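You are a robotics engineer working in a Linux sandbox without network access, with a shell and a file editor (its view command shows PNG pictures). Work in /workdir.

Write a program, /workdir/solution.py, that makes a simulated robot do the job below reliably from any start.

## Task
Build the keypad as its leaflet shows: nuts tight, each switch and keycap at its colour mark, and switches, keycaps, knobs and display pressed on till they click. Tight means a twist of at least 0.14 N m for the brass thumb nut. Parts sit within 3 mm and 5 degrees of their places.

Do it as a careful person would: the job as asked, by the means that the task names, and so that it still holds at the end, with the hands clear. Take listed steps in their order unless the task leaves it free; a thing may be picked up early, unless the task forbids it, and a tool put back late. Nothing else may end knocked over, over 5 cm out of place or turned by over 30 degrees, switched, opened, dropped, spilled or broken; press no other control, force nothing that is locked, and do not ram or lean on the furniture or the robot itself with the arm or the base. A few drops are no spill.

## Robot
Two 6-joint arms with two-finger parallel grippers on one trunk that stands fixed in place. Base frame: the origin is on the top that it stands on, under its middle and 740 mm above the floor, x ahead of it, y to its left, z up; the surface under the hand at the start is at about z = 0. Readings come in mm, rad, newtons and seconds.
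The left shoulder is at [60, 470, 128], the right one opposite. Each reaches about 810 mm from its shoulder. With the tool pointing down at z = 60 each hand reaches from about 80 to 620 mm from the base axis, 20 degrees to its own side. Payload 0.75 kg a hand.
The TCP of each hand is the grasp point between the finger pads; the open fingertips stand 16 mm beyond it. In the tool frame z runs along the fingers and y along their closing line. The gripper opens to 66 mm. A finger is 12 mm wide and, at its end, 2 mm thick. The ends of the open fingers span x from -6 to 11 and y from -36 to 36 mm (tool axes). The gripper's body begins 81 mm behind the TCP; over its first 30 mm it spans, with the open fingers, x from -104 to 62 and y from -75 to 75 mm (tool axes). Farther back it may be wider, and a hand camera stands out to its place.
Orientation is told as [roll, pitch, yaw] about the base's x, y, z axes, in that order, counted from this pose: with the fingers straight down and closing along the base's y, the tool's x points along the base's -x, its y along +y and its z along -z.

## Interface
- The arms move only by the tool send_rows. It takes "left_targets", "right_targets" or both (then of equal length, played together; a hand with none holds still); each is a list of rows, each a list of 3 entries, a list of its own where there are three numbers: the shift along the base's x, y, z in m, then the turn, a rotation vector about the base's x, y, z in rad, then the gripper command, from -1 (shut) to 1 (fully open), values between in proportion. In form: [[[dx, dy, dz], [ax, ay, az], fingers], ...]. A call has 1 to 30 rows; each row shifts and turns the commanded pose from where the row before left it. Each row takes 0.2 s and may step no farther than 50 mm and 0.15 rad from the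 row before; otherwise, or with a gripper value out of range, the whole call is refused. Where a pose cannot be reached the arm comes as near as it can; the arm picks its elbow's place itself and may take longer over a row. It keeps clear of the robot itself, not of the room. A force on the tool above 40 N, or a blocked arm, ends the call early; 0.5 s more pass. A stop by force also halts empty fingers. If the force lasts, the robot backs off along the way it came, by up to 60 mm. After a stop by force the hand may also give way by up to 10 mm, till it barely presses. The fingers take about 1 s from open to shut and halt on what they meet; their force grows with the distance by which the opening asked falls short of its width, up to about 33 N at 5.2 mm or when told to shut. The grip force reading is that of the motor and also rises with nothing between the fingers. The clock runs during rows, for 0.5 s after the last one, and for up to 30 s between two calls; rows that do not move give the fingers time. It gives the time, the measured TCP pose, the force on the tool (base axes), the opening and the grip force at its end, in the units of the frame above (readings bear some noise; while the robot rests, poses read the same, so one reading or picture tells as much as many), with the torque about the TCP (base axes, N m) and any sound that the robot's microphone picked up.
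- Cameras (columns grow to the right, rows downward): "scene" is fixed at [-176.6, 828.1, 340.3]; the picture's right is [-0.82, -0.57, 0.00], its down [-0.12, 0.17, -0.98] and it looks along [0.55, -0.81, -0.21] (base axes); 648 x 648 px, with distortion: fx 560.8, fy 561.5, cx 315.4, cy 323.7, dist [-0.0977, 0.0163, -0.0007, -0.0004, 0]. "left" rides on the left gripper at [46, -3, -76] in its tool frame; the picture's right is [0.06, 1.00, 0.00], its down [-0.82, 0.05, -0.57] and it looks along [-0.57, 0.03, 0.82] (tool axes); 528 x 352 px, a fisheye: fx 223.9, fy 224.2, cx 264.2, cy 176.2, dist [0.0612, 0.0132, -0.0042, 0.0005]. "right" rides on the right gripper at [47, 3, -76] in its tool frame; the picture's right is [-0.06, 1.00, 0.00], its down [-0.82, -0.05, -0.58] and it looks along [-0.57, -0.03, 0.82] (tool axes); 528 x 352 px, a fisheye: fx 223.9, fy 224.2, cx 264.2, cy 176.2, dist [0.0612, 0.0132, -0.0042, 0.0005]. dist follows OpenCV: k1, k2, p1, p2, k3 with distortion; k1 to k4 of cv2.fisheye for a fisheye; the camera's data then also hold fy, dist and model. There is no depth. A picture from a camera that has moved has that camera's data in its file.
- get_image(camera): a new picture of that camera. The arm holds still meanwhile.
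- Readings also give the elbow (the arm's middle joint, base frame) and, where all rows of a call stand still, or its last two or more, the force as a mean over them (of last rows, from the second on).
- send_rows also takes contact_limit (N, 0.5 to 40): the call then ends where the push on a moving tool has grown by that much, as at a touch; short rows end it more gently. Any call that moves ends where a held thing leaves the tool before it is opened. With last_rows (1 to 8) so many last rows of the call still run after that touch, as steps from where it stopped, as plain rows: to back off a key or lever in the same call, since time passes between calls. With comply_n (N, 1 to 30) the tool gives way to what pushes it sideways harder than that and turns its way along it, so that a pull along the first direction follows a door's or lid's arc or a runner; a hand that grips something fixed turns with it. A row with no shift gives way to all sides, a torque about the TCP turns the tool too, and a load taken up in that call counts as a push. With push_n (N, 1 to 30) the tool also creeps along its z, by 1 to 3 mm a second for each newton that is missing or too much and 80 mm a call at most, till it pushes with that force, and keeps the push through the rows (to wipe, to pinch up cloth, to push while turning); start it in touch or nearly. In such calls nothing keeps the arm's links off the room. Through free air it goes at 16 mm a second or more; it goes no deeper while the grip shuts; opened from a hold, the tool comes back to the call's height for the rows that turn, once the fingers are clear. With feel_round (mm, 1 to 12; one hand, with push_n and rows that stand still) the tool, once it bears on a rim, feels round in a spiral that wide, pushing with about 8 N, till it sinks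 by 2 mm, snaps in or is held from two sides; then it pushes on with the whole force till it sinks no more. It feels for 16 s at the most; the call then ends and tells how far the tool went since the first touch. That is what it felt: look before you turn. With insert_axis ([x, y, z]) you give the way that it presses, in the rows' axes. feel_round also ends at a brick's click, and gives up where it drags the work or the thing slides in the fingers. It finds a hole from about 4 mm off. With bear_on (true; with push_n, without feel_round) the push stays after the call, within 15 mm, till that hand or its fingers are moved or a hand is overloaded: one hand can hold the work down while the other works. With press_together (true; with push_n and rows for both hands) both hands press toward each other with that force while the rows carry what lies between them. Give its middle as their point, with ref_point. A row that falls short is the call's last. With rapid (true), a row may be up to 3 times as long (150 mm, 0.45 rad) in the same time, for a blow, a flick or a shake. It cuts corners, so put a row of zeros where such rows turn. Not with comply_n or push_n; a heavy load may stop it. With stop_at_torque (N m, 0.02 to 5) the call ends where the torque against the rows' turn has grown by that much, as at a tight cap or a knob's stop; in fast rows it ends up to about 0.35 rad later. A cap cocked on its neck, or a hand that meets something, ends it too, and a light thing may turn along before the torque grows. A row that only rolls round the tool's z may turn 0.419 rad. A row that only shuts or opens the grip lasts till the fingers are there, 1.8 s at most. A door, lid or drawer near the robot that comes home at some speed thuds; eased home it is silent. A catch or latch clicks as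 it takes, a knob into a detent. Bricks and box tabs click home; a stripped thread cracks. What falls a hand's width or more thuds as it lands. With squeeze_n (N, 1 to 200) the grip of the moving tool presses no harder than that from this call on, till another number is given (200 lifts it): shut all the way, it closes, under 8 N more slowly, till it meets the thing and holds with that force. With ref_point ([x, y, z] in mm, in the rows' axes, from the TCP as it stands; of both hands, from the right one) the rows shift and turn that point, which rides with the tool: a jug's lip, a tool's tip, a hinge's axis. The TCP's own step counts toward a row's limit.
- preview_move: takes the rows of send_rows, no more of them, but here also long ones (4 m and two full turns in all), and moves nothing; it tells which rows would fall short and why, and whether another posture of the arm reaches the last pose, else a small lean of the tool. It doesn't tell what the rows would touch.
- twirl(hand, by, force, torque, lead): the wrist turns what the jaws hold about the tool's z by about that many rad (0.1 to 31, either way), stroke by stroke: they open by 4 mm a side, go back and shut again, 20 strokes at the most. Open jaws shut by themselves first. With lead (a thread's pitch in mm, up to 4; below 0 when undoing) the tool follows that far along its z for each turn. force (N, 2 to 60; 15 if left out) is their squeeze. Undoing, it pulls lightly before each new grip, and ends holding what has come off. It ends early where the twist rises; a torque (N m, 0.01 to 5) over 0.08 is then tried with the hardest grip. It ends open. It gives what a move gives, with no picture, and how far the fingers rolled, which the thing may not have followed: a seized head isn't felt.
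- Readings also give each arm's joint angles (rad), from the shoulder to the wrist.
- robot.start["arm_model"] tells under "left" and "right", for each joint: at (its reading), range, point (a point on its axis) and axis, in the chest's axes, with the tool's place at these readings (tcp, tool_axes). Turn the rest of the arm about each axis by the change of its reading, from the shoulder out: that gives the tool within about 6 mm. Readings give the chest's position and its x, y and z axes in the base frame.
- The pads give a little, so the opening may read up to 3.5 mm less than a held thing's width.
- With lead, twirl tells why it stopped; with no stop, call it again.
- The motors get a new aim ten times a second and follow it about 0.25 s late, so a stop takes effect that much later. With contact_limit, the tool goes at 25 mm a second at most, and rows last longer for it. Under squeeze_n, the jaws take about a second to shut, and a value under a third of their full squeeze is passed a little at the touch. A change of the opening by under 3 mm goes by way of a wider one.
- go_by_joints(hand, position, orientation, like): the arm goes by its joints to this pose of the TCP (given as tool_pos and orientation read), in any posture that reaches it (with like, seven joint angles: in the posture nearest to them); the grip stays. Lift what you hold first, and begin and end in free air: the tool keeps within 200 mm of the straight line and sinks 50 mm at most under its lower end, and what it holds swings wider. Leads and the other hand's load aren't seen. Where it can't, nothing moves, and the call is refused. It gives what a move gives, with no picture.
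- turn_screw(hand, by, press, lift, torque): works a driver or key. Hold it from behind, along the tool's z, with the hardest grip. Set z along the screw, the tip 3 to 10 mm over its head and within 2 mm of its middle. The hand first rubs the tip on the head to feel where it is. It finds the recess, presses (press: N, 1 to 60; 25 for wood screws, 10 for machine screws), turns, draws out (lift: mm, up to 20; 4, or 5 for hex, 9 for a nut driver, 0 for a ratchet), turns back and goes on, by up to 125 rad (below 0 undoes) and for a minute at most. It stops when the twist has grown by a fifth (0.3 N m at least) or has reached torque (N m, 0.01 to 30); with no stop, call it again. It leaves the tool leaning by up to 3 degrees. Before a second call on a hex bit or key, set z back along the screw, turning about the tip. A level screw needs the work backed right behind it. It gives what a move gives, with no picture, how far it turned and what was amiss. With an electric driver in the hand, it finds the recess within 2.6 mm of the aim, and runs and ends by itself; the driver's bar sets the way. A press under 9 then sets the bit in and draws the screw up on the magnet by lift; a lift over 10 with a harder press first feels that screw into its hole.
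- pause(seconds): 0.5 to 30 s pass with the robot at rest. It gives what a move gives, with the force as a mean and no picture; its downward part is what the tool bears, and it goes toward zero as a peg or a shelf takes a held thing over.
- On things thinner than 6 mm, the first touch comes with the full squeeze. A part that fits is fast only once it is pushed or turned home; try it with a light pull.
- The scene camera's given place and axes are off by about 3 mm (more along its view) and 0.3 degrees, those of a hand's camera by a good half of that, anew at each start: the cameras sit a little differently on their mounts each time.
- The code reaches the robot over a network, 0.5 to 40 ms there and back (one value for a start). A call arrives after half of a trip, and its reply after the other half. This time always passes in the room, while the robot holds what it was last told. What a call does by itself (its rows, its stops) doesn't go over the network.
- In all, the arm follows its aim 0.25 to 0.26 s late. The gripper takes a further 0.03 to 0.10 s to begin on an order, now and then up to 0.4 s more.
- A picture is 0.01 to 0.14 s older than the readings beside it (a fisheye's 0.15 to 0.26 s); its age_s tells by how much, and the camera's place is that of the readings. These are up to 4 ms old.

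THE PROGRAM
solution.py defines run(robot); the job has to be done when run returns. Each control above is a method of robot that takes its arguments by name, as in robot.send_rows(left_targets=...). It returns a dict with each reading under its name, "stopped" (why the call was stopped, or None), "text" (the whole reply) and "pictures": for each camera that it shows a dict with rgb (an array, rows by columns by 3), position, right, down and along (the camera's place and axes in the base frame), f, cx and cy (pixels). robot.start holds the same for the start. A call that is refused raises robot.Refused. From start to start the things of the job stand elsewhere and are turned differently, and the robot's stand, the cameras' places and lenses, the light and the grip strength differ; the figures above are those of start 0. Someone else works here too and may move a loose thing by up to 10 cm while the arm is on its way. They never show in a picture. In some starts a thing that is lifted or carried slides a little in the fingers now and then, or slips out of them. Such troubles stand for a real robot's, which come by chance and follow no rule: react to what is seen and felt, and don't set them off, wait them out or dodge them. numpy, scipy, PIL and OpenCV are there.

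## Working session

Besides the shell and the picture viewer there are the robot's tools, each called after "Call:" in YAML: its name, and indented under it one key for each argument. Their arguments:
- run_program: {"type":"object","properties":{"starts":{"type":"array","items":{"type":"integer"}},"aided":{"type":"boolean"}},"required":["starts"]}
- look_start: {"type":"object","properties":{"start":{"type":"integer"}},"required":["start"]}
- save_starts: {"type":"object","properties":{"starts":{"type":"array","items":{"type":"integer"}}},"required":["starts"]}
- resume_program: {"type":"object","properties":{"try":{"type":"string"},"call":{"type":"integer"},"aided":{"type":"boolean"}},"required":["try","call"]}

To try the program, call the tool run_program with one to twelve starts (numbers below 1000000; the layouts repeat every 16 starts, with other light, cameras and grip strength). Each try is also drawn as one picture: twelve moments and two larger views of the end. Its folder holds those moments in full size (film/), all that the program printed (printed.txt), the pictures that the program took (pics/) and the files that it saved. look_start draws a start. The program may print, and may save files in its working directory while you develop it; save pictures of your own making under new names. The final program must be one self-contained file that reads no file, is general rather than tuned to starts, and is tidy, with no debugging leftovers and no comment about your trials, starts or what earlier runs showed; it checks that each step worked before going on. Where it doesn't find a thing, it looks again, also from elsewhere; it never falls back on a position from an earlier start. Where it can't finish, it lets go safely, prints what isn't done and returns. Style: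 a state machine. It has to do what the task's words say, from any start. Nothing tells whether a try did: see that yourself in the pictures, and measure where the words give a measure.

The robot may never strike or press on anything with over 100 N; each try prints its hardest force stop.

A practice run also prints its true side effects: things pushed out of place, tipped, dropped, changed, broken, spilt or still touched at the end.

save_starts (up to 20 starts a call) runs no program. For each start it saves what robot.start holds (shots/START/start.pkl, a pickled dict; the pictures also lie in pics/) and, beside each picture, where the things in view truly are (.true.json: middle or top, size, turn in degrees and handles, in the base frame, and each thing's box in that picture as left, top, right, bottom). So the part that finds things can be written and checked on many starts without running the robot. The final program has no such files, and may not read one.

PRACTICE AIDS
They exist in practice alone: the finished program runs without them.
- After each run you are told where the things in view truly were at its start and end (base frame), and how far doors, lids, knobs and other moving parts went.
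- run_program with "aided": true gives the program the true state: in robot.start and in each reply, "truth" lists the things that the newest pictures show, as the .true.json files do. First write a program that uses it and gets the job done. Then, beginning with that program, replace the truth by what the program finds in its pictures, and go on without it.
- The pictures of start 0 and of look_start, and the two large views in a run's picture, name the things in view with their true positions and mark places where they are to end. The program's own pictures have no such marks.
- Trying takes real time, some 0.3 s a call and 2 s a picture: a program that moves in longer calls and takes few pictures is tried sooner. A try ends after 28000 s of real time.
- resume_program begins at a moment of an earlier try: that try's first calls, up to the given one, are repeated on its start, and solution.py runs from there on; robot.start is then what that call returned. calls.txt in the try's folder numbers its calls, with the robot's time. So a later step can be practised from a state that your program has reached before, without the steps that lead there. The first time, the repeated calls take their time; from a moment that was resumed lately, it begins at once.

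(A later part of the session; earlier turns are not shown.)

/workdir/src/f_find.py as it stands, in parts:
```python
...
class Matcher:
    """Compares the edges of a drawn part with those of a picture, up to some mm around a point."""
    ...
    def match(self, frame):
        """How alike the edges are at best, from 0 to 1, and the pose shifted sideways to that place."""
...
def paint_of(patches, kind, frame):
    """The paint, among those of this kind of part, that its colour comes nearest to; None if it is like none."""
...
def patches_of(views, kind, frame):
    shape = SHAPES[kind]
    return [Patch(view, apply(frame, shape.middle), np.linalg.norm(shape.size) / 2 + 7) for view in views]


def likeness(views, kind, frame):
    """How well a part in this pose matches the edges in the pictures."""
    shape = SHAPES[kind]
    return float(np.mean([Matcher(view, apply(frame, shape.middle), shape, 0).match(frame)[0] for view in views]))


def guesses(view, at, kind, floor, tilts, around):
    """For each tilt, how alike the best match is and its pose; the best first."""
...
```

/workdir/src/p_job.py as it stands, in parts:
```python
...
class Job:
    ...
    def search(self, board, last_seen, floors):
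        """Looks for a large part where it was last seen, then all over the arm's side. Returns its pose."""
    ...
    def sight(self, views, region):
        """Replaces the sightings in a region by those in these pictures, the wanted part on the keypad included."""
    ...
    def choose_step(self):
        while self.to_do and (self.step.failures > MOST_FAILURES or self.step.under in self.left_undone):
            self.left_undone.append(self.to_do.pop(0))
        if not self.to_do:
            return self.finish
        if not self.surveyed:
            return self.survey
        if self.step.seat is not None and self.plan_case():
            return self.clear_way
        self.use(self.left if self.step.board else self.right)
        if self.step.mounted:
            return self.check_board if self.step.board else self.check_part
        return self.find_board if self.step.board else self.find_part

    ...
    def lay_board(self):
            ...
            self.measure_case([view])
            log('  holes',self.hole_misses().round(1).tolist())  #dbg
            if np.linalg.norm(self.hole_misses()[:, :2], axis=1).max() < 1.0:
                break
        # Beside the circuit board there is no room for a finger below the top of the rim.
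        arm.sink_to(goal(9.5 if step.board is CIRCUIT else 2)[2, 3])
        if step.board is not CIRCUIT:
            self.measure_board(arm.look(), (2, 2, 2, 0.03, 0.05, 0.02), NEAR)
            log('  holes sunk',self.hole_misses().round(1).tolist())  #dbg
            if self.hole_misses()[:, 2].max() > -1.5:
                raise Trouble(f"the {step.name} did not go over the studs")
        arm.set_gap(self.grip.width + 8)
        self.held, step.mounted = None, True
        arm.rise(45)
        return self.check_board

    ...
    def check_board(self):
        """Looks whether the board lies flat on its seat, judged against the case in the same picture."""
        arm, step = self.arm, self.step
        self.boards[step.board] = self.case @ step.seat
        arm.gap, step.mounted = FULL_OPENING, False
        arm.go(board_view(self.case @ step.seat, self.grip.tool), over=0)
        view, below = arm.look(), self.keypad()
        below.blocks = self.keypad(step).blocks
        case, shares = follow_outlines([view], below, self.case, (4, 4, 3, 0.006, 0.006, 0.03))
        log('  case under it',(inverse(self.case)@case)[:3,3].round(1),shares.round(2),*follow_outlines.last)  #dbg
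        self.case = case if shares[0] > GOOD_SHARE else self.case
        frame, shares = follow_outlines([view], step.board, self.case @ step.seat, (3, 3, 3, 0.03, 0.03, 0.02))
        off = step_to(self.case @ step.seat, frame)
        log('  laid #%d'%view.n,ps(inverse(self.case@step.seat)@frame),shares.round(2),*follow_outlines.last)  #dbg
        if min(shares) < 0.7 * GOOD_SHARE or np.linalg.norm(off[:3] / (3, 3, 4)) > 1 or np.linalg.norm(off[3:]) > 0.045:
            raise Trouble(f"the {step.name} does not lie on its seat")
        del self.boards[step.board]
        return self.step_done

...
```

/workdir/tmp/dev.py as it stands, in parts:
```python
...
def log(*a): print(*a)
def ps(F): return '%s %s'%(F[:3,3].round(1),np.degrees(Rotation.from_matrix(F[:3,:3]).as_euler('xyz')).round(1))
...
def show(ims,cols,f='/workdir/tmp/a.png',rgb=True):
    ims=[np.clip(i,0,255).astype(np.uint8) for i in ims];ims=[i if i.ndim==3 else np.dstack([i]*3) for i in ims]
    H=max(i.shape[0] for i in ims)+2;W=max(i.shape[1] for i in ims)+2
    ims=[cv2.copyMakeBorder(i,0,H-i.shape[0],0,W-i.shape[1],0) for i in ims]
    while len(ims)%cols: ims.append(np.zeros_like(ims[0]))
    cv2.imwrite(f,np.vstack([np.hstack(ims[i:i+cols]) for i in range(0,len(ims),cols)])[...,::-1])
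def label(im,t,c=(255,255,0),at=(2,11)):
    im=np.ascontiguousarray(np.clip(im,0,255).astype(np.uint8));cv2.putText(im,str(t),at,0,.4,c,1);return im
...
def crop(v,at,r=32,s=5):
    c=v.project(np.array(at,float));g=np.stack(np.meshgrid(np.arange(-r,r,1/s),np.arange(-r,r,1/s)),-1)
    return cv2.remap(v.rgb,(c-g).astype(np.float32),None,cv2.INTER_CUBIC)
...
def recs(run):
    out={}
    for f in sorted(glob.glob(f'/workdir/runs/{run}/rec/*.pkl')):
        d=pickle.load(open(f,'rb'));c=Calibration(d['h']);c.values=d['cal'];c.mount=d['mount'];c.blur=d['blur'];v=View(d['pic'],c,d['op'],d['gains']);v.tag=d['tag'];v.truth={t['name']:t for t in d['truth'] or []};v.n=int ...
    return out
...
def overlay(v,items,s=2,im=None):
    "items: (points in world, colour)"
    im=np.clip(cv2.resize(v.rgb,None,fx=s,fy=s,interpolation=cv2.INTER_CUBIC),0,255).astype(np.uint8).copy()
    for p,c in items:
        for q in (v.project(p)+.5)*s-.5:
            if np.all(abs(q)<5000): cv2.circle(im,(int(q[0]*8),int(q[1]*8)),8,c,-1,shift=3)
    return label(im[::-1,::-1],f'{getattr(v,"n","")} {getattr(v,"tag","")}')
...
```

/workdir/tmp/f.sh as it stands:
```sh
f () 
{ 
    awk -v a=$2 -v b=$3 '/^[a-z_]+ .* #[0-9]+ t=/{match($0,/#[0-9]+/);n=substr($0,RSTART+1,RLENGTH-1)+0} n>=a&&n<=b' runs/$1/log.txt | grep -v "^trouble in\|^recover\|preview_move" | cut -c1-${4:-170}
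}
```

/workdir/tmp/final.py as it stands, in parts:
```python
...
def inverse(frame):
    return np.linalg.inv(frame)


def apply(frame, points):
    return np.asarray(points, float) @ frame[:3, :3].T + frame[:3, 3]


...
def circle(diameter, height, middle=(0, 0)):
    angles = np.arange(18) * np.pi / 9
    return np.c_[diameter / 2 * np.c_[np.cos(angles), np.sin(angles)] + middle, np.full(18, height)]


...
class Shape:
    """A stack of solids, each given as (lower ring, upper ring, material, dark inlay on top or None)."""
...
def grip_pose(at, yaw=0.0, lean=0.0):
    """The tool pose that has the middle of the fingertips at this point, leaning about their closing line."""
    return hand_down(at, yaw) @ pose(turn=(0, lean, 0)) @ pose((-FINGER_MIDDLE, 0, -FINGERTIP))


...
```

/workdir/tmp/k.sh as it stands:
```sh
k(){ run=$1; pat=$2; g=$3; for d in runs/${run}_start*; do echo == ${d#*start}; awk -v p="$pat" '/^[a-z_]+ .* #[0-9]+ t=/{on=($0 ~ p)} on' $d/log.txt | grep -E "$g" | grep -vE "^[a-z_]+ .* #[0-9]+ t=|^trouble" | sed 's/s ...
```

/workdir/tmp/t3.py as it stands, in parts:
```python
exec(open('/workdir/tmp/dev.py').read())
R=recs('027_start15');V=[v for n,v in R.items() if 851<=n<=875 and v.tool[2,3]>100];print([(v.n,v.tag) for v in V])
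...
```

View /workdir/tmp/a.png

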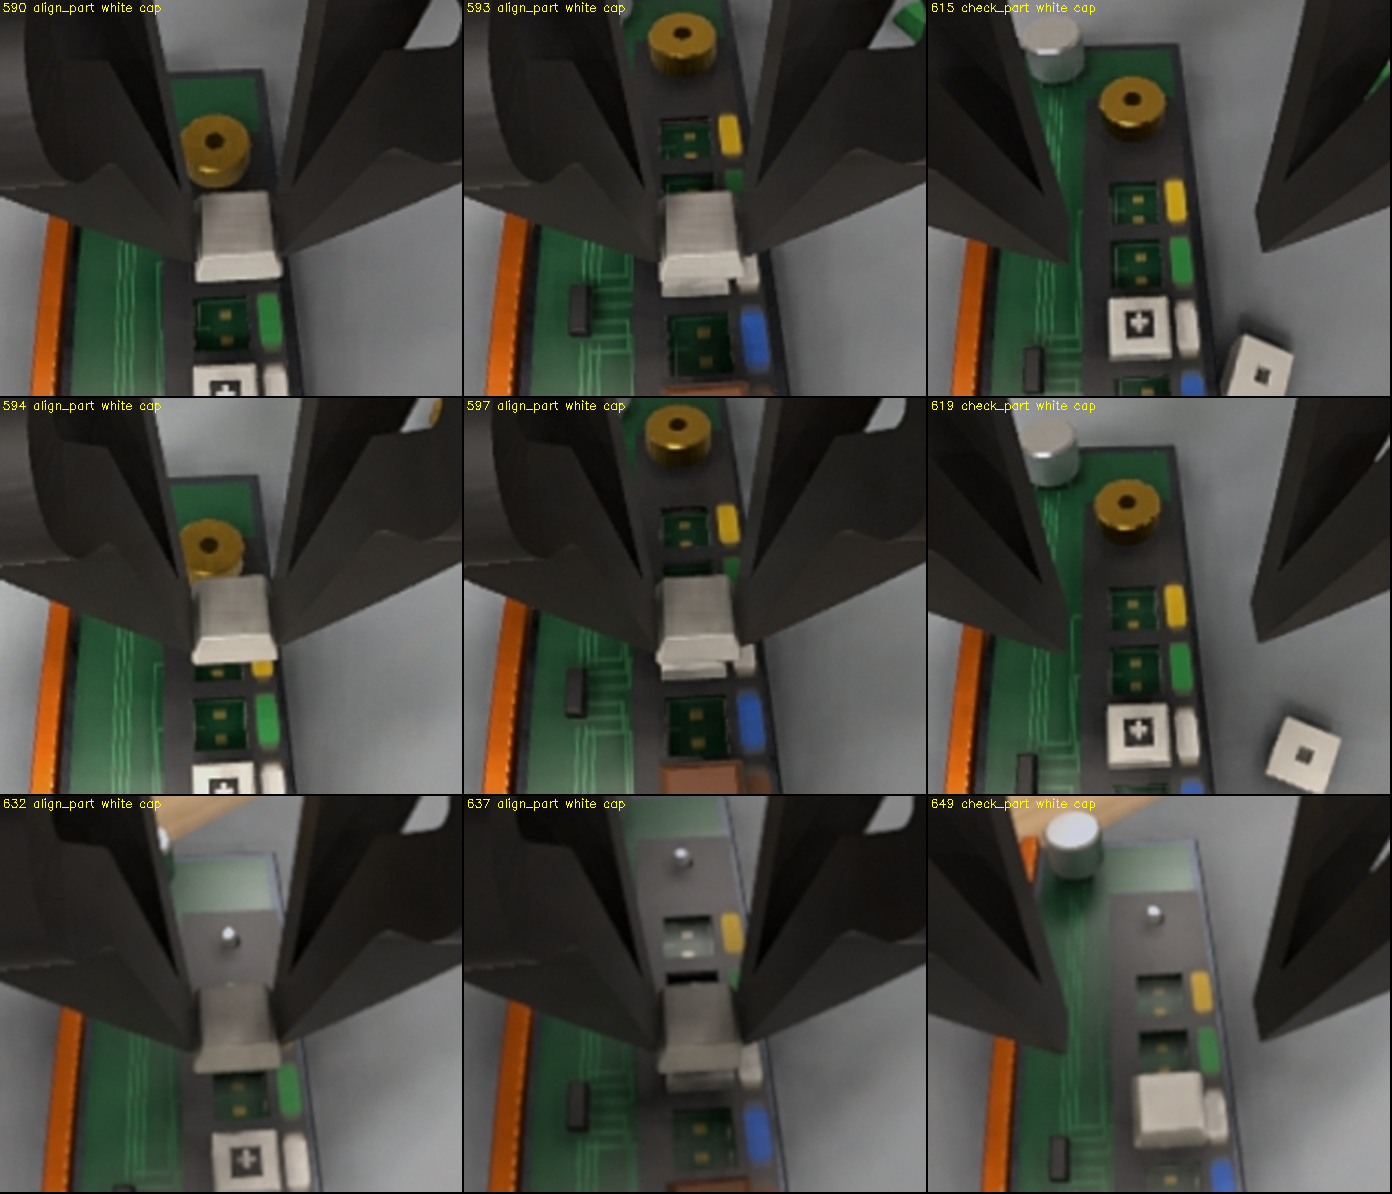

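```bash
cd /workdir; cat > tmp/v1.py <<'E'
exec(open('/workdir/tmp/dev.py').read())
for run,lo in(('028_start40',530),('028_start35',500)):
  X=recs(run)
  for n,v in X.items():
    if n>lo and ('align' in v.tag or 'check_part' in v.tag): print(n,v.tag,{k.replace('key ','')[:14]:(t['centre'],t.get('turned')) for k,t in v.truth.items() if 'white' in k or 'plate' in k or ('brown' in k and 'cap' in k)})
E
python3 tmp/v1.py | cut -c1-260; . tmp/f.sh; f 028_start40 545 575 190
```

```text
542 align_part white switch {'switch plate': ([315.0, -1.0, 26.0], None), 'white switch': ([287.0, 21.0, 57.0], None), 'brown keycap': ([337.0, -18.0, 38.0], None), 'white keycap': ([293.0, -419.0, 13.0], None)}
545 align_part white switch {'switch plate': ([315.0, -1.0, 26.0], None), 'white switch': ([305.0, -13.0, 96.0], None), 'brown keycap': ([337.0, -18.0, 38.0], None), 'white keycap': ([293.0, -419.0, 13.0], None)}
548 align_part white switch {'switch plate': ([315.0, -1.0, 26.0], None), 'white switch': ([303.0, -15.0, 95.0], None), 'brown keycap': ([337.0, -18.0, 38.0], None), 'white keycap': ([293.0, -419.0, 13.0], None)}
554 align_part white switch {'switch plate': ([315.0, -1.0, 26.0], None), 'white switch': ([285.0, 18.0, 55.0], None), 'brown keycap': ([337.0, -18.0, 38.0], None), 'white keycap': ([293.0, -419.0, 13.0], None)}
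559 align_part white switch {'switch plate': ([315.0, -1.0, 26.0], None), 'white switch': ([307.0, 4.0, 40.0], None), 'brown keycap': ([337.0, -18.0, 38.0], None), 'white keycap': ([293.0, -419.0, 13.0], None)}
570 check_part white switch {'switch plate': ([315.0, -1.0, 26.0], None), 'white switch': ([307.0, 5.0, 29.0], None), 'brown keycap': ([337.0, -18.0, 38.0], None), 'white keycap': ([293.0, -419.0, 13.0], None)}
588 align_part grey knob {'switch plate': ([315.0, -1.0, 26.0], None), 'white switch': ([307.0, 5.0, 29.0], None), 'brown keycap': ([337.0, -18.0, 38.0], None), 'white keycap': ([293.0, -419.0, 13.0], None)}
593 align_part grey knob {'switch plate': ([315.0, -1.0, 26.0], None), 'white switch': ([307.0, 5.0, 29.0], None), 'brown keycap': ([337.0, -18.0, 38.0], None), 'white keycap': ([293.0, -419.0, 13.0], None)}
609 check_part grey knob {'switch plate': ([314.0, -1.0, 26.0], None), 'white switch': ([306.0, 4.0, 29.0], None), 'brown keycap': ([337.0, -18.0, 38.0], None), 'white keycap': ([293.0, -419.0, 13.0], None)}
632 align_part white cap {'switch plate': ([314.0, -1.0, 26.0], None), 'white switch': ([306.0, 4.0, 29.0], None), 'brown keycap': ([337.0, -18.0, 38.0], None), 'white keycap': ([285.0, 17.0, 56.0], None)}
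637 align_part white cap {'switch plate': ([314.0, -1.0, 26.0], None), 'white switch': ([306.0, 4.0, 31.0], None), 'brown keycap': ([337.0, -18.0, 38.0], None), 'white keycap': ([305.0, 4.0, 47.0], None)}
649 check_part white cap {'switch plate': ([314.0, -1.0, 26.0], None), 'white switch': ([306.0, 4.0, 29.0], None), 'brown keycap': ([337.0, -18.0, 38.0], None), 'white keycap': ([306.0, 3.0, 39.0], None)}
667 align_part purple display {'switch plate': ([314.0, -1.0, 26.0], None), 'white switch': ([306.0, 4.0, 29.0], None), 'brown keycap': ([337.0, -18.0, 38.0], None), 'white keycap': ([306.0, 4.0, 39.0], None)}
671 align_part purple display {'switch plate': ([314.0, -1.0, 26.0], None), 'white switch': ([306.0, 4.0, 29.0], None), 'brown keycap': ([337.0, -18.0, 38.0], None), 'white keycap': ([306.0, 4.0, 39.0], None)}
681 check_part purple display {'switch plate': ([314.0, -1.0, 26.0], None), 'white switch': ([306.0, 4.0, 29.0], None), 'brown keycap': ([337.0, -18.0, 38.0], None), 'white keycap': ([306.0, 4.0, 39.0], None)}
501 align_part white switch {'switch plate': ([305.0, -26.0, 26.0], None), 'white switch': ([315.0, -29.0, 39.0], None), 'brown keycap': ([280.0, -12.0, 38.0], None), 'white keycap': ([288.0, -424.0, 11.0], None)}
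510 check_part white switch {'switch plate': ([305.0, -26.0, 26.0], None), 'white switch': ([313.0, -30.0, 29.0], None), 'brown keycap': ([280.0, -12.0, 38.0], None), 'white keycap': ([288.0, -424.0, 11.0], None)}
525 align_part grey knob {'switch plate': ([305.0, -26.0, 26.0], None), 'white switch': ([313.0, -30.0, 29.0], None), 'brown keycap': ([280.0, -12.0, 38.0], None), 'white keycap': ([288.0, -424.0, 11.0], None)}
530 align_part grey knob {'switch plate': ([304.0, -26.0, 26.0], None), 'white switch': ([313.0, -30.0, 29.0], None), 'brown keycap': ([279.0, -12.0, 38.0], None), 'white keycap': ([288.0, -424.0, 11.0], None)}
546 check_part grey knob {'switch plate': ([304.0, -26.0, 26.0], None), 'white switch': ([313.0, -30.0, 29.0], None), 'brown keycap': ([279.0, -12.0, 38.0], None), 'white keycap': ([288.0, -424.0, 11.0], None)}
590 align_part white cap {'switch plate': ([304.0, -26.0, 26.0], None), 'white switch': ([313.0, -30.0, 29.0], None), 'brown keycap': ([279.0, -12.0, 38.0], None), 'white keycap': ([338.0, -47.0, 59.0], None)}
593 align_part white cap {'switch plate': ([304.0, -26.0, 26.0], None), 'white switch': ([313.0, -30.0, 29.0], None), 'brown keycap': ([279.0, -12.0, 38.0], None), 'white keycap': ([312.0, -31.0, 46.0], None)}
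615 check_part white cap {'switch plate': ([304.0, -26.0, 26.0], None), 'white switch': ([313.0, -30.0, 29.0], None), 'brown keycap': ([279.0, -12.0, 38.0], None), 'white keycap': ([288.0, -51.0, 15.0], None)}
658 align_part purple display {'switch plate': ([304.0, -26.0, 26.0], None), 'white switch': ([313.0, -30.0, 29.0], None), 'brown keycap': ([279.0, -12.0, 38.0], None), 'white keycap': ([288.0, -51.0, 15.0], None)}
663 align_part purple display {'switch plate': ([304.0, -26.0, 26.0], None), 'white switch': ([313.0, -30.0, 29.0], None), 'brown keycap': ([279.0, -12.0, 38.0], None), 'white keycap': ([288.0, -52.0, 15.0], None)}
679 check_part purple display {'switch plate': ([305.0, -26.0, 26.0], None), 'white switch': ([313.0, -30.0, 29.0], None), 'brown keycap': ([280.0, -12.0, 38.0], None), 'white keycap': ([288.0, -52.0, 15.0], None)}
check_hold white switch #549 t=1110 cpu=180 wall=1858
  hold #552 loose [-0.1 -0.   0.7 -0.   1.1  0. ] 0.54 taken [-0. -0.  0.] 0.54 at [ 3.9 -0.2 23. ]
align_part white switch #552 t=1118 cpu=180 wall=1869
  case #554 [299.3 -12.7   9.7] [  0.1   0.2 144.2] by [-0.3 -0.2 -0.1] 0.72 0.31 [132  15] [178  43]
  case #554 [299.4 -12.7   9.7] [  0.1   0.2 144.2] by [-0.3 -0.2 -0. ] 0.74 0.27 [134  13] [177  43]
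  case #554 [299.3 -12.7   9.7] [  0.1   0.2 144.2] by [-0.2 -0.2 -0.1] 0.73 0.31 [133  15] [177  43]
  case #559 [299.4 -12.6   9.7] [  0.2   0.5 144.3] by [-0. -0.  0.] 0.72 0.58 [258  53] [353  86]
  hover miss [-0.2  0.4  0.5 -0.5 -0.1  0.1]
press_part white switch #559 t=1135 cpu=181 wall=1895
  #565 send_rows  | heard: snap
    press lightly 7.7 0.2/-0 3.3/0 5.2/0 6.7/1 8.1/0 10.2/7
  pressed True [ 0.7 -0.5  0.3]
check_part white switch #568 t=1146 cpu=182 wall=1914
  case #570 [299.4 -12.8   9.6] [  0.1   0.4 144.1] by [-0.2  0.1 -0.1] 0.79 0.51 [205  39] [254  72]
  on seat 0.94 [ 0.6 -0. ] white
DONE white switch failures 1
  awkward 0.12 goal None None
find_part grey knob #570 t=1147 cpu=182 wall=1918
  inspect ('knob', 'grey') [ 373. -326.   15.] [572] {'capwhi': 0.66, 'knogre': 0.84} [ 373.2 -326.3    8. ] [0. 0. 0.]
pick_part grey knob #572 t=1151 cpu=182 wall=1925
  grip cost 0.00 direct True gap 34.69615506024416 [ 376.7 -326.3   28.2] [0. 0. 0.]
  pre #575 [ 372.2 -326.5    8. ] [0. 0. 0.] 0.74
  pre #578 [ 372.5 -326.2    8. ] [0. 0. 0.] 0.75
  shut 18.3 off [-0.03  0.41 -0.11 -0.   -0.   -0.  ]
```

```bash
cd /workdir; . tmp/f.sh; f 028_start36 458 600 170 | grep -v "felt after\|awkward\|^take_back"; cat > tmp/v1.py <<'E'
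exec(open('/workdir/tmp/dev.py').read())
X=recs('028_start36');last=None
for n,v in X.items():
    if n>400:
        d={k:tuple(int(a) for a in t['centre']) for k,t in v.truth.items() if k=='red switch' or 'nut' in k}
        if d!=last: print(n,v.tag,d)
        last=d
E
python3 tmp/v1.py | head -40
```

```text
find_part red switch #458 t=925 cpu=144 wall=1522
  inspect ('switch', 'red') [ 234. -306.   16.] [461] {'swired': 1.04, 'capred': 0.76} [ 233.8 -305.6    8. ] [ 0.   0.  -6.4]
pick_part red switch #461 t=929 cpu=144 wall=1527
  grip cost 0.00 direct True gap 30.6 [ 237.3 -306.    31.7] [ 0.   0.  -6.4]
  pre #464 [ 233.6 -305.6    8. ] [ 0.   0.  -6.8] 1.08
  pre #466 [ 233.8 -305.3    8. ] [ 0.   0.  -7.3] 1.00
  shut 14.1 off [-0.38  0.1  -0.72 -0.    0.    0.  ]
check_hold red switch #472 t=950 cpu=146 wall=1549
  hold #474 loose [-0.7 -0.   1.4  0.   0.9  0. ] 0.69 taken [-0.1 -0.   0. ] 0.67 at [ 3. -0. 23.]
align_part red switch #474 t=955 cpu=146 wall=1559
  case #476 [326.7 -65.1   8.9] [ -0.   -0.  -45.3] by [-0.   0.4  0.4] 0.82 0.47 [115  17] [136  31]
  case #481 [326.7 -65.2   8.9] [ -0.1  -0.1 -45.4] by [ 0.1 -0.1  0. ] 0.88 0.42 [255  34] [284  76]
  hover miss [ 0.5 -0.9 -2.1 -0.1  0.3 -0.2]
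  #484 send_rows  | stopped in row 5 (right hand): the held thing left the tool; the commanded pose is now the measured one
TROUBLE the right arm was stopped on its way: stopped in row 5 (right hand): the held thing left the tool; the commanded pose is now the measured one 
lose_part red switch #486 t=982 cpu=147 wall=1600
the red switch slipped out of the fingers
find_part red switch #494 t=999 cpu=167 wall=1640
  inspect ('switch', 'red') [280. -42.  28.] [496, 498] {'nutbra': 0.55, 'capred': 0.63, 'swired': 0.73} [283.3 -45.4  33.5] [ 142.7    7.4 -135.5]
pick_part red switch #498 t=1027 cpu=174 wall=1670
  grip cost 3.34 direct False gap 30.6 [272.9 -36.5  42.5] [ 10.1 -42.3 -52.3]
  pre #500 [283.3 -45.6  35.2] [161.  -35.9 142.8] 0.63
  pre #503 [283.2 -45.4  36.1] [158.8 -31.3 144. ] 0.57
  shut 14.3 off [ 1.44 -2.01  2.21  0.02  0.01 -0.01]
set_part_down red switch #508 t=1053 cpu=175 wall=1712
  hold #510 loose [-0.5 -0.2  1.3  0.2 -9.3 -0.6] 0.70 taken [ 0.6 -0.3  0. ] 0.43 at [-1.8 -0.3 18.1]
  set down [ 369.3 -286.3   13.8] [  0.  -65.1   0. ] tool [ 378.  -286.    29.8] [ 0.  34.4  0. ]
find_part red switch #520 t=1079 cpu=179 wall=1745
  inspect ('switch', 'red') [ 363. -286.   16.] [522, 524] {'capred': 0.69, 'swired': 0.84} [ 370.6 -285.3   13.9] [ 76.1  -0.1 -84.8]
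pick_part red switch #524 t=1088 cpu=185 wall=1761
  grip cost 1.33 direct False gap 30.6 [ 358.4 -286.4   29. ] [ -0.2 -36.1   5.3]
  pre #527 [ 370.6 -285.2   15.5] [  3.3 -75.5   1.9] 0.88
  pre #529 [ 370.7 -285.1   15.7] [  2.1 -76.    2.6] 0.92
  shut 14.4 off [ 0.61 -1.75 -0.68  0.01  0.01  0.01]
set_part_down red switch #533 t=1112 cpu=188 wall=1790
  hold #535 loose [-1.7 -0.1  3.8  0.1  2.7 -0.1] 0.78 taken [-2.2 -0.1  4. ] 0.79 at [-2.9 -0.1 22.2]
  set down [ 368.3 -286.1    8.9] [ 0.  -8.1  0. ] tool [ 377.5 -286.    29.4] [ 0.  31.5  0. ]
find_part red switch #546 t=1138 cpu=191 wall=1824
  inspect ('switch', 'red') [ 369. -286.   15.] [548, 550] {'capred': 0.71, 'swired': 1.03} [ 368.9 -285.6    8. ] [-0.4 -0.3  0.5]
pick_part red switch #550 t=1147 cpu=197 wall=1843
  grip cost 0.00 direct True gap 30.6 [ 372.4 -285.6   31.7] [0.  0.  0.5]
  pre #553 [ 368.6 -285.7    8. ] [0.  0.  0.9] 1.06
  pre #555 [ 368.5 -285.4    8. ] [0.  0.  0.8] 0.99
  shut 14.0 off [-0.3   0.51 -0.43 -0.   -0.   -0.  ]
check_hold red switch #561 t=1178 cpu=199 wall=1882
  #562 send_rows  | stopped in row 20 (right hand): the held thing left the tool; the commanded pose is now the measured one
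TROUBLE the right arm was stopped on its way: stopped in row 20 (right hand): the held thing left the tool; the commanded pose is now the measured one 
lose_part red switch #564 t=1185 cpu=199 wall=1889
the red switch slipped out of the fingers
find_part red switch #572 t=1203 cpu=218 wall=1925
  inspect ('switch', 'red') [ 256. -119.   14.] [574, 576] {'nutbra': 0.59, 'capred': 0.78, 'swired': 0.93} [ 253.3 -114.6   19.9] [137.9  -1.7  33.4]
pick_part red switch #576 t=1229 cpu=224 wall=1954
  grip cost 2.53 direct False gap 30.6 [ 258.8 -123.4   28. ] [ -2.1 -37.9 124.7]
  pre #578 [ 253.2 -114.4   20.7] [-179.2  -44.2  -58.5] 0.79
  pre #580 [ 253.1 -114.3   19.9] [-179.8  -47.   -57.7] 0.70
  shut 14.4 off [ 0.08  0.02 -0.89 -0.01  0.    0.  ]
set_part_down red switch #585 t=1252 cpu=226 wall=1985
  hold #588 loose [ -0.6   0.1  -0.9   0.  -11.1  -0.1] 0.58 taken [-0.2  0.1  0. ] 0.37 at [-4.   0.1 11. ]
  set down [ 279.1 -225.9   14. ] [  0.  -68.4   0. ] tool [ 281.5 -226.    25.5] [ 0.  31.5  0. ]
find_part brass nut #594 t=1272 cpu=228 wall=2022
  inspect ('nut', 'brass') [ 376. -231.   14.] [596] {'capyel': 0.69, 'nutbra': 0.98} [ 375.7 -231.2    8. ] [0. 0. 0.]
pick_part brass nut #596 t=1275 cpu=228 wall=2027
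  grip cost 0.00 direct True gap 34.302231959039275 [ 376.7 -231.2   28.2] [0. 0. 0.]
  pre #598 [ 375.7 -231.1    8. ] [0. 0. 0.] 1.02
  pre #600 [ 375.9 -230.8    8. ] [0. 0. 0.] 0.99
  shut 18.9 off [ 0.68 -0.02 -0.13 -0.    0.01 -0.  ]
401 align_part grey knob {'brass thumb nut': (377, -224, 15)}
608 check_hold brass nut {'brass thumb nut': (243, -96, 49)}
610 align_part brass nut {'brass thumb nut': (241, 2, 65)}
614 align_part brass nut {'brass thumb nut': (260, -17, 47)}
657 check_part brass nut {'brass thumb nut': (259, -22, 35)}
702 check_part brass nut {'brass thumb nut': (258, -21, 33)}
```

```bash
cd /workdir
cat > tmp/v1.py <<'E'
exec(open('/workdir/tmp/dev.py').read())
import re
ims=[]
TOP=Shape([(circle(20,12.8),circle(17.6,14),BODY,None)],0,(0,))
for st in (32,34,35,36,39,40,47):
    X=recs(f'028_start{st}');L=open(f'runs/028_start{st}/log.txt').read()
    for n,v in X.items():
        if v.tag!='check_hold grey knob': continue
        m=re.search(r'hold #%d loose.*taken \[(.*?)\].*at \[(.*?)\]'%n,L);tk,at=(np.array(m[i].split(),float) for i in(1,2))
        held=inverse(grip_pose(4*UP));held[:3,3]=at-tk
        F=v.tool@held
        out=[]
        for sh in (SHAPES['knob'],TOP):
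            M=Matcher(v,apply(F,(0,0,13 if sh is TOP else 7)),sh,5);sc,G=M.match(F);out.append((sc,(inverse(v.tool)@G)[:3,3]-held[:3,3],G))
        print(st,n,'prior %.2f'%likeness([v],'knob',F),held[:3,3],'old',tk,*['| %.2f %s'%(a,b.round(1)) for a,b,_ in out])
        im=overlay(v,[(apply(F,circle(17.6,14)),(255,0,0)),(apply(out[1][2],circle(17.6,14)),(0,255,0))],4)
        ims.append(label(im[640:980,900:1220],f'{st} {n}'))
show(ims,5)
E
python3 tmp/v1.py
```

```text
32 299 prior 0.42 [ 2.9  0.  19.4] old [-0.1 -0.2  0. ] | 0.43 [-0.1  0.9  0. ] | 0.53 [-0.   0.4  0. ]
32 586 prior 0.28 [ 0.7  0.  18.6] old [ 0.3 -0.1  0. ] | 0.29 [0.5 0.  0. ] | 0.37 [-0. -0. -0.]
34 304 prior 0.44 [ 3.7  0.  19.7] old [-0.7 -0.3  0. ] | 0.45 [-0.5 -0.  -0. ] | 0.44 [-0.5 -0.  -0. ]
34 593 prior 0.41 [ 4.3  0.  20.3] old [ 0.2 -0.1  0. ] | 0.41 [-0. -0.  0.] | 0.49 [-0. -0.  0.]
35 306 prior 0.37 [ 3.1  0.  19.8] old [-0.2 -0.3  0. ] | 0.37 [-0.5 -0.  -0. ] | 0.45 [-0.5 -0.5  0. ]
35 523 prior 0.44 [ 2.6  0.  19.7] old [-0.6  0.1  0. ] | 0.46 [-0.5 -0.5 -0. ] | 0.52 [-0.9 -1.3 -0.1]
36 289 prior 0.29 [ 3.8  0.  19.2] old [-2.5  0.5  5.9] | 0.29 [-0. -0. -0.] | 0.32 [-0.5 -0.  -0. ]
36 321 prior 0.26 [ 3.1  0.  19.5] old [-1.6  0.2  4.1] | 0.28 [-0.1  1.3  0. ] | 0.32 [-0.5  1.2  0. ]
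36 399 prior 0.28 [ 3.4  0.  19.4] old [ 3.2 -0.5  0. ] | 0.30 [-0.5  0.8  0. ] | 0.35 [-0.9  0.4  0. ]
39 278 prior 0.35 [ 3.   0.  19.5] old [-0.5 -0.2  0. ] | 0.36 [-0.5 -0.  -0. ] | 0.36 [-0.5 -0.5  0. ]
39 557 prior 0.33 [ 3.2  0.  19.6] old [-0.8 -0.3  0. ] | 0.38 [-5.3 -5.5 -0.1] | 0.42 [-1.  -0.1  0. ]
40 236 prior 0.32 [ 3.   0.  19.3] old [-0.4 -0.2  0. ] | 0.32 [-0.  0.  0.] | 0.32 [-0.5 -0.5  0. ]
40 586 prior 0.33 [ 3.5  0.  20.1] old [ 0.6 -0.3  0. ] | 0.36 [ 0.5 -0.4 -0. ] | 0.41 [ 0.6 -1.2 -0. ]
47 463 prior 0.48 [ 3.3  0.  19.7] old [-0.  -0.3  0. ] | 0.48 [-0.  0. -0.] | 0.56 [-0.4 -0.4 -0. ]
47 537 prior 0.43 [ 2.8  0.  19.9] old [-0.3 -0.3  0. ] | 0.44 [-0.5 -0.5 -0. ] | 0.54 [-0.4 -0.5 -0. ]
```

View /workdir/tmp/a.png

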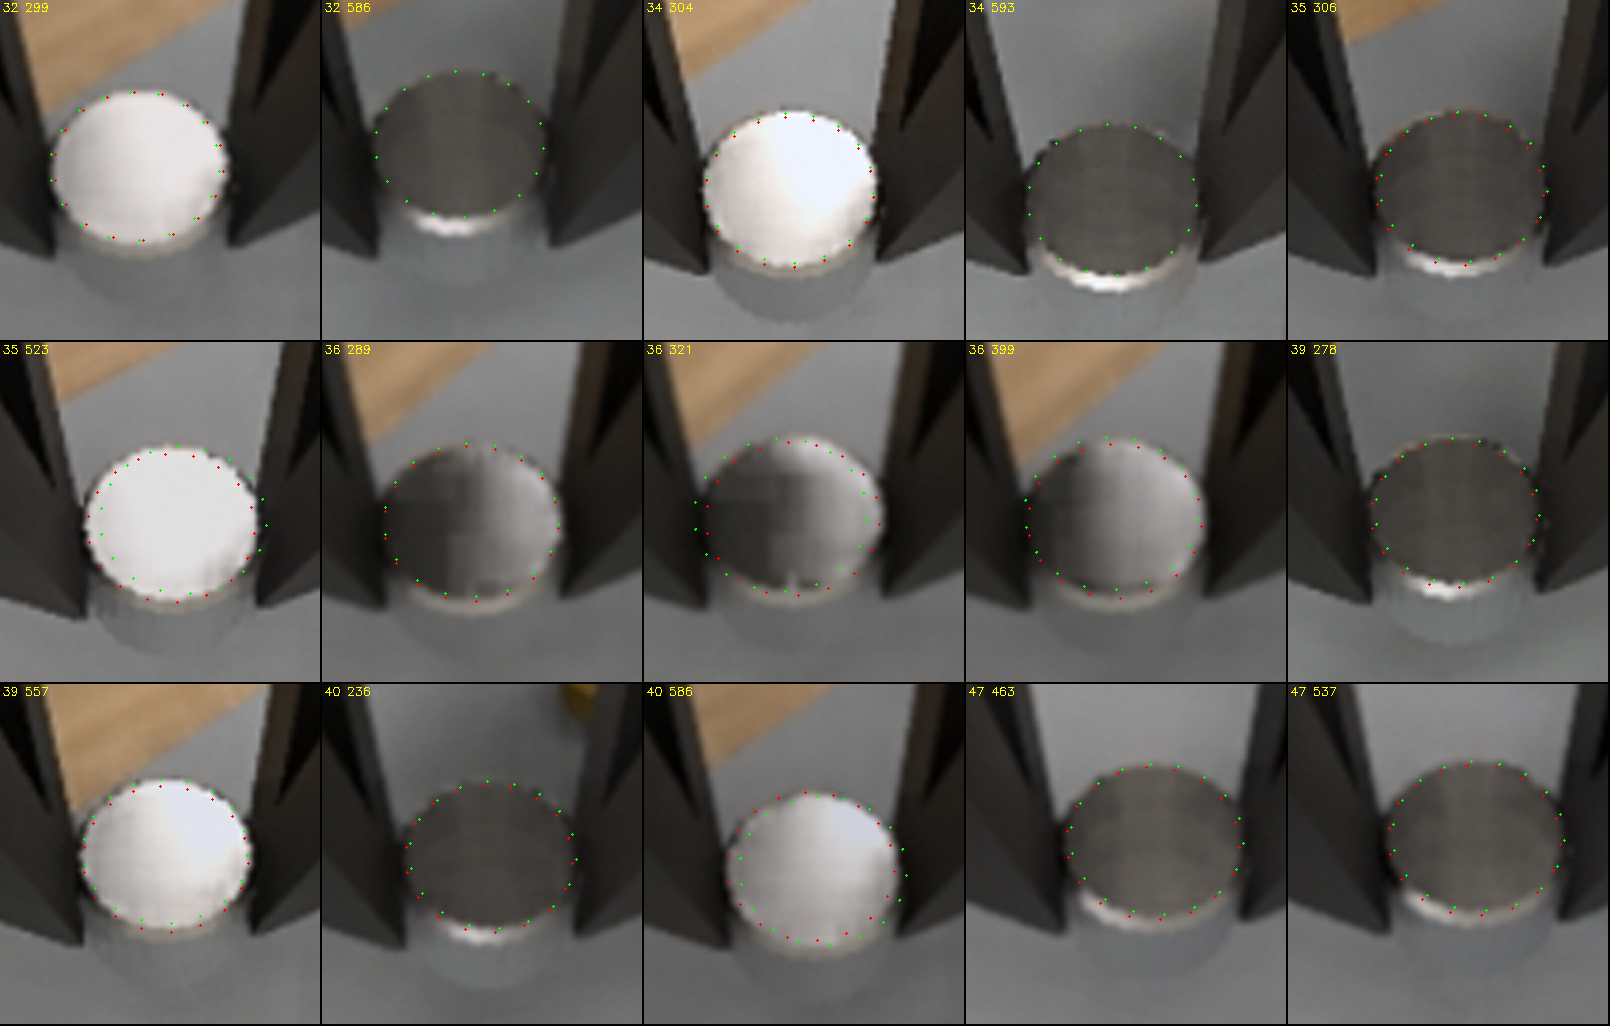

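```bash
cd /workdir; . tmp/k.sh; k 028 "circuit board" "board #|shut|felt after|missed|laid" 120 | grep -v "shut [34]\." | tr '\n' '|' | sed 's/|==/\n==/g; s/  */ /g' | cut -c1-420; echo; k 028 "(damper|switch plate|circuit board) #" "holes sunk|under it" 60 | tr '\n' '|' | sed 's/|==/\n==/g; s/  */ /g; s/holes sunk//g; s/case under it/ CU/g; s/\] \[0\.[^|]*|/]|/g' | cut -c1-300
```

```text
== 32| felt after 17.9 lost 2.1 push 13.2| felt after 16.6 lost 3.4 push 10.7| felt after 12.8 lost 2.2 push 7.3| felt after 16.0 lost 1.5 push 10.1| board #203 [454.7 148.3 7.3] [ 0.6 -0.2 86.4] [0.94 0.87] [208 79] [216 86]| felt after 10.9 lost 1.6 push 6.6| shut 54.9 [-0.2 0.8 -2. ]| laid #227 [-0.5 0.3 0.9] [ 0.1 0.1 -0.1] [0.92 0.76] [204 69] [216 86]
== 34| felt after 17.6 lost 2.4 push 11.9| felt after 16.8 lost 3.2 push 11.5| felt after 13.3 lost 1.7 push 7.0| felt after 15.0 lost 2.5 push 11.3| board #200 [250.6 284.9 20.4] [ -0.1 -0.3 -87.1] [0.95 0.92] [206 83] [211 85]| shut 55.0 [0.5 0.9 1.2]| laid #219 [-0.2 -0.6 1.1] [0.1 0.2 0.1] [0.92 0.76] [204 69] [216 86]
== 35| felt after 17.9 lost 2.1 push 14.5| felt after 13.3 lost 1.7 push 3.7| felt after 11.3 lost 1.2 push 4.6| felt after 11.8 lost 3.2 push 9.1| board #207 [242.5 287.5 19.6] [ -0.2 0.1 -90.4] [0.95 0.92] [211 84] [216 86]| shut 54.9 [ 1.9 -1. 1. ]| laid #226 [0.6 0.2 0.8] [-0.2 0.1 -0.1] [0.94 0.8 ] [202 73] [211 86]
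== 36| felt after 19.7 lost 2.8 push 20.5| felt after 17.5 lost 2.5 push 13.1| felt after 12.7 lost 2.3 push 7.0| felt after 13.9 lost 1.1 push 5.8| board #157 [274.8 284.5 20.4] [ -0.5 -0.1 -92.5] [0.93 0.9 ] [202 81] [212 85]| shut 55.0 [ 0.8 -0.7 0.5]| laid #171 [ 0. -0.4 1. ] [-0.1 0.1 0.1] [0.95 0.71] [206 65] [212 86]
== 37
== 39| felt after 19.0 lost 3.5 push 17.9| felt after 18.2 lost 1.8 push 8.5| felt after 14.6 lost 2.9 push 8.1| felt after 15.9 lost 1.6 push 6.6| board #192 [486.8 85.4 8.1] [-11.5 -1.6 -97.3] [0.93 0.92] [201 83] [211 85]| felt after 9.6 lost 2.9 push 7.5| shut 54.8 [ 1.3 -0.8 -0.8]| laid #213 [-0.4 -0.4 0.8] [-0.3 0. 0. ] [0.95 0.84] [209 76] [216 86]
== 40| felt after 18.9 lost 1.1 push 8.1| felt after 15.3 lost 2.2 push 9.9| felt after 12.2 lost 2.8 push 9.2| felt after 12.5 lost 2.5 push 5.2| board #127 [248.2 296.4 19.3] [ 0.1 -0.6 -89. ] [0.93 0.89] [205 81] [216 86]| shut 54.9 [ 1. -0.6 0.2]| laid #142 [-0.4 -0.4 1.1] [ 0.2 -0.1 -0.1] [0.94 0.81] [208 74] [216 86]
== 41| felt after 15.4 lost 2.1 push 9.4| felt after 13.9 lost 1.1 push 6.1| felt after 11.1 lost 1.4 push 7.3| felt after 13.6 lost 1.4 push 8.3| board #143 [252.2 285.8 20.1] [ -0.3 -0.1 -89.4] [0.92 0.77] [203 70] [216 86]| shut 54.9 [-0.5 0.6 0.2]| laid #160 [ 0.6 -0.3 1.4] [-0.2 -0.4 -0.2] [0.91 0.76] [202 69] [216 86]
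== 43| felt after 17.7 lost 2.3 push 16.5| felt after 15.5 lost 2.0 push 7.0| felt after 13.6 lost 1.4 push 5.1| felt after 14.7 lost 2.8 push 10.6| board #151 [276.9 292.6 19.5] [ -0.3 -0.1 -88.8] [0.96 0.91] [212 83] [216 86]| shut 54.8 [-0.7 0.9 0.7]| laid #168 [ 0.5 -0.6 0.9] [ 0. -0.2 0.1] [0.95 0.81] [209 74] [216 86]
== 45| felt after 18.2 lost 1.8 push 16.0| felt after 16.0 lost 1.5 push 6.5| felt after 14.4 lost 3.1 push 7.9| felt after 15.8 lost 1.7 push 9.1| board #176 [246.6 293.1 19.6] [ -0.2 -0.4 -89.5] [0.94 0.82] [208 75] [216 86]| shut 54.9 [0.6 0.3 0.2]| laid #215 [0.4 0.3 1. ] [ 0.1 -0.2 -0.1] [0.95 0.84] [210 76] [216 86]
== 46| felt after 17.0 lost 3.0 push 15.9| felt after 14.3 lost 3.2 push 8.0| felt after 12.0 lost 3.0 push 7.2| felt after 12.9 lost 2.1 push 8.8| board #126 [150.3 178.2 -0.6] [ -1.6 -0.1 -89.6] [0.96 0.87] [207 78] [211 85]| felt after 7.4 lost 2.6 push 9.7| felt after 28.7 lost 1.3 push 3.6| board #160 [128.6 180.9 -0.7] [ -1.5 -0.1 -89.8] [0.95 0.9 ] [205 81] [211 85]| felt after 4.1 lost 3.4 push 10.7| shut 0.0
== 47| felt after 17.5 lost 2.5 push 14.3| felt after 15.7 lost 1.8 push 8.8| felt after 11.8 lost 3.2 push 9.3| felt after 11.2 lost 1.3 push 7.0| board #383 [230.8 285.7 20. ] [ 0.4 -0. -90.5] [0.95 0.9 ] [210 82] [216 86]| shut 54.9 [ 0.4 -0.1 0.1]| laid #402 [-0.2 -0.9 1.2] [ 0.2 0.3 -0.1] [0.91 0.78] [196 71] [211 86]|

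== 32|  CU [-0. -0. -0.]|  [[0.4, 0.1, -8.4], [0.4, 0.3, -8.3]]|  CU [-0.3 0.2 0.1]|  [[2.0, -1.1, -5.2], [2.0, -1.5, -7.0]]|  CU [-0.3 -0.5 1. ]|  CU [ 0.3 -0.3 0.2]|  [[-0.3, 0.4, -7.5], [-0.3, -0.1, -7.7]]|  CU [ 0.1 -0.1 0.2]|  [[0.5, 1.1, -5.8], [0.5, 1.1, -4.9]]|  CU [ 0.2 0.9 -0.8]|  CU [-0.1
== 43|  CU [-0. -0.1 0.1]|  [[-1.7, 0.1, -8.5], [-1.7, -0.1, -8.0]]|  CU [-1.3 0.2 -0.4]|  [[-1.6, 0.7, 0.9], [-1.7, 0.8, -3.7]]|  [[-1.4, 0.3, -2.7], [-1.4, -0.0, -1.8]]|  CU [-2.3 0.8 -1.9]|  CU [-0.7 -0.2 -0.3]|  [[-3.8, 1.6, -0.4], [-3.8, 1.9, 0.3]]|  [[-1.0, -0.6, -7.2], [-1.0, -0.3, -6.9]]|  C
== 46
== 47|  CU [-0.2 2.1 0.3]|  [[0.6, -0.3, -8.9], [0.6, 0.1, -6.2]]|  CU [ 0.2 0.4 -0.4]|  [[0.8, -0.6, -5.4], [0.8, 0.3, -6.1]]|  CU [0.5 0.7 0.3]|
```

```bash
cd /workdir; cat > tmp/v1.py <<'E'
exec(open('/workdir/tmp/dev.py').read())
X=recs('028_start36');print([n for n in X if 370<n<460])
ims=[]
at=np.array([270.,5,32])
for ns in((375,377),(448,450)):
    V=[X[n] for n in ns]
    for v in V:
        g=guesses(v,at,'knob',20.,(0,25,90),18)
        print(v.n,[('%.2f'%s,ps(F),paint_of(patches_of([v],'knob',F),'knob',F)) for s,F in g])
        ims.append(label(crop(v,at,60,3),v.n))
for n in (379,381,383,452,454,456):
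    if n in X:
        v=X[n];g=guesses(v,at,'knob',20.,(0,25,90),18);print(v.n,[('%.2f'%s,ps(F),paint_of(patches_of([v],'knob',F),'knob',F)) for s,F in g]);ims.append(label(crop(v,at,60,3),v.n))
show(ims,5)
E
python3 tmp/v1.py
```

```text
[375, 377, 379, 382, 384, 387, 389, 391, 399, 401, 406, 448, 450, 452, 455, 457]
375 [('0.55', '[283.9   3.8  29.8] [  90.    0. -135.]', 'grey'), ('0.53', '[279.4   9.7  20. ] [0. 0. 0.]', 'grey'), ('0.52', '[281.6  12.4  24.2] [ 25.   0. -30.]', None)]
377 [('0.70', '[282.4   2.4  29.8] [  90.    0. -150.]', None), ('0.62', '[282.3   6.4  24.2] [  25.    0. -120.]', None), ('0.59', '[281.2   6.4  20. ] [0. 0. 0.]', None)]
448 [('0.54', '[284.4   4.6  29.8] [  90.    0. -135.]', 'grey'), ('0.54', '[279.7   9.6  20. ] [0. 0. 0.]', 'grey'), ('0.52', '[281.   13.2  24.2] [ 25.   0. -15.]', None)]
450 [('0.69', '[283.3   2.4  29.8] [  90.    0. -150.]', None), ('0.61', '[281.8   5.7  24.2] [  25.    0. -135.]', None), ('0.59', '[282.    6.4  20. ] [0. 0. 0.]', None)]
379 [('0.75', '[275.1  12.7  29.8] [90.  0. 45.]', None), ('0.67', '[276.6   9.1  24.2] [25.  0. 60.]', 'grey'), ('0.65', '[280.1   6.6  20. ] [0. 0. 0.]', 'grey')]
452 [('0.72', '[275.3  12.7  29.8] [90.  0. 45.]', 'grey'), ('0.65', '[282.    4.7  24.2] [  25.    0. -150.]', 'grey'), ('0.63', '[280.2   6.6  20. ] [0. 0. 0.]', 'grey')]
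```

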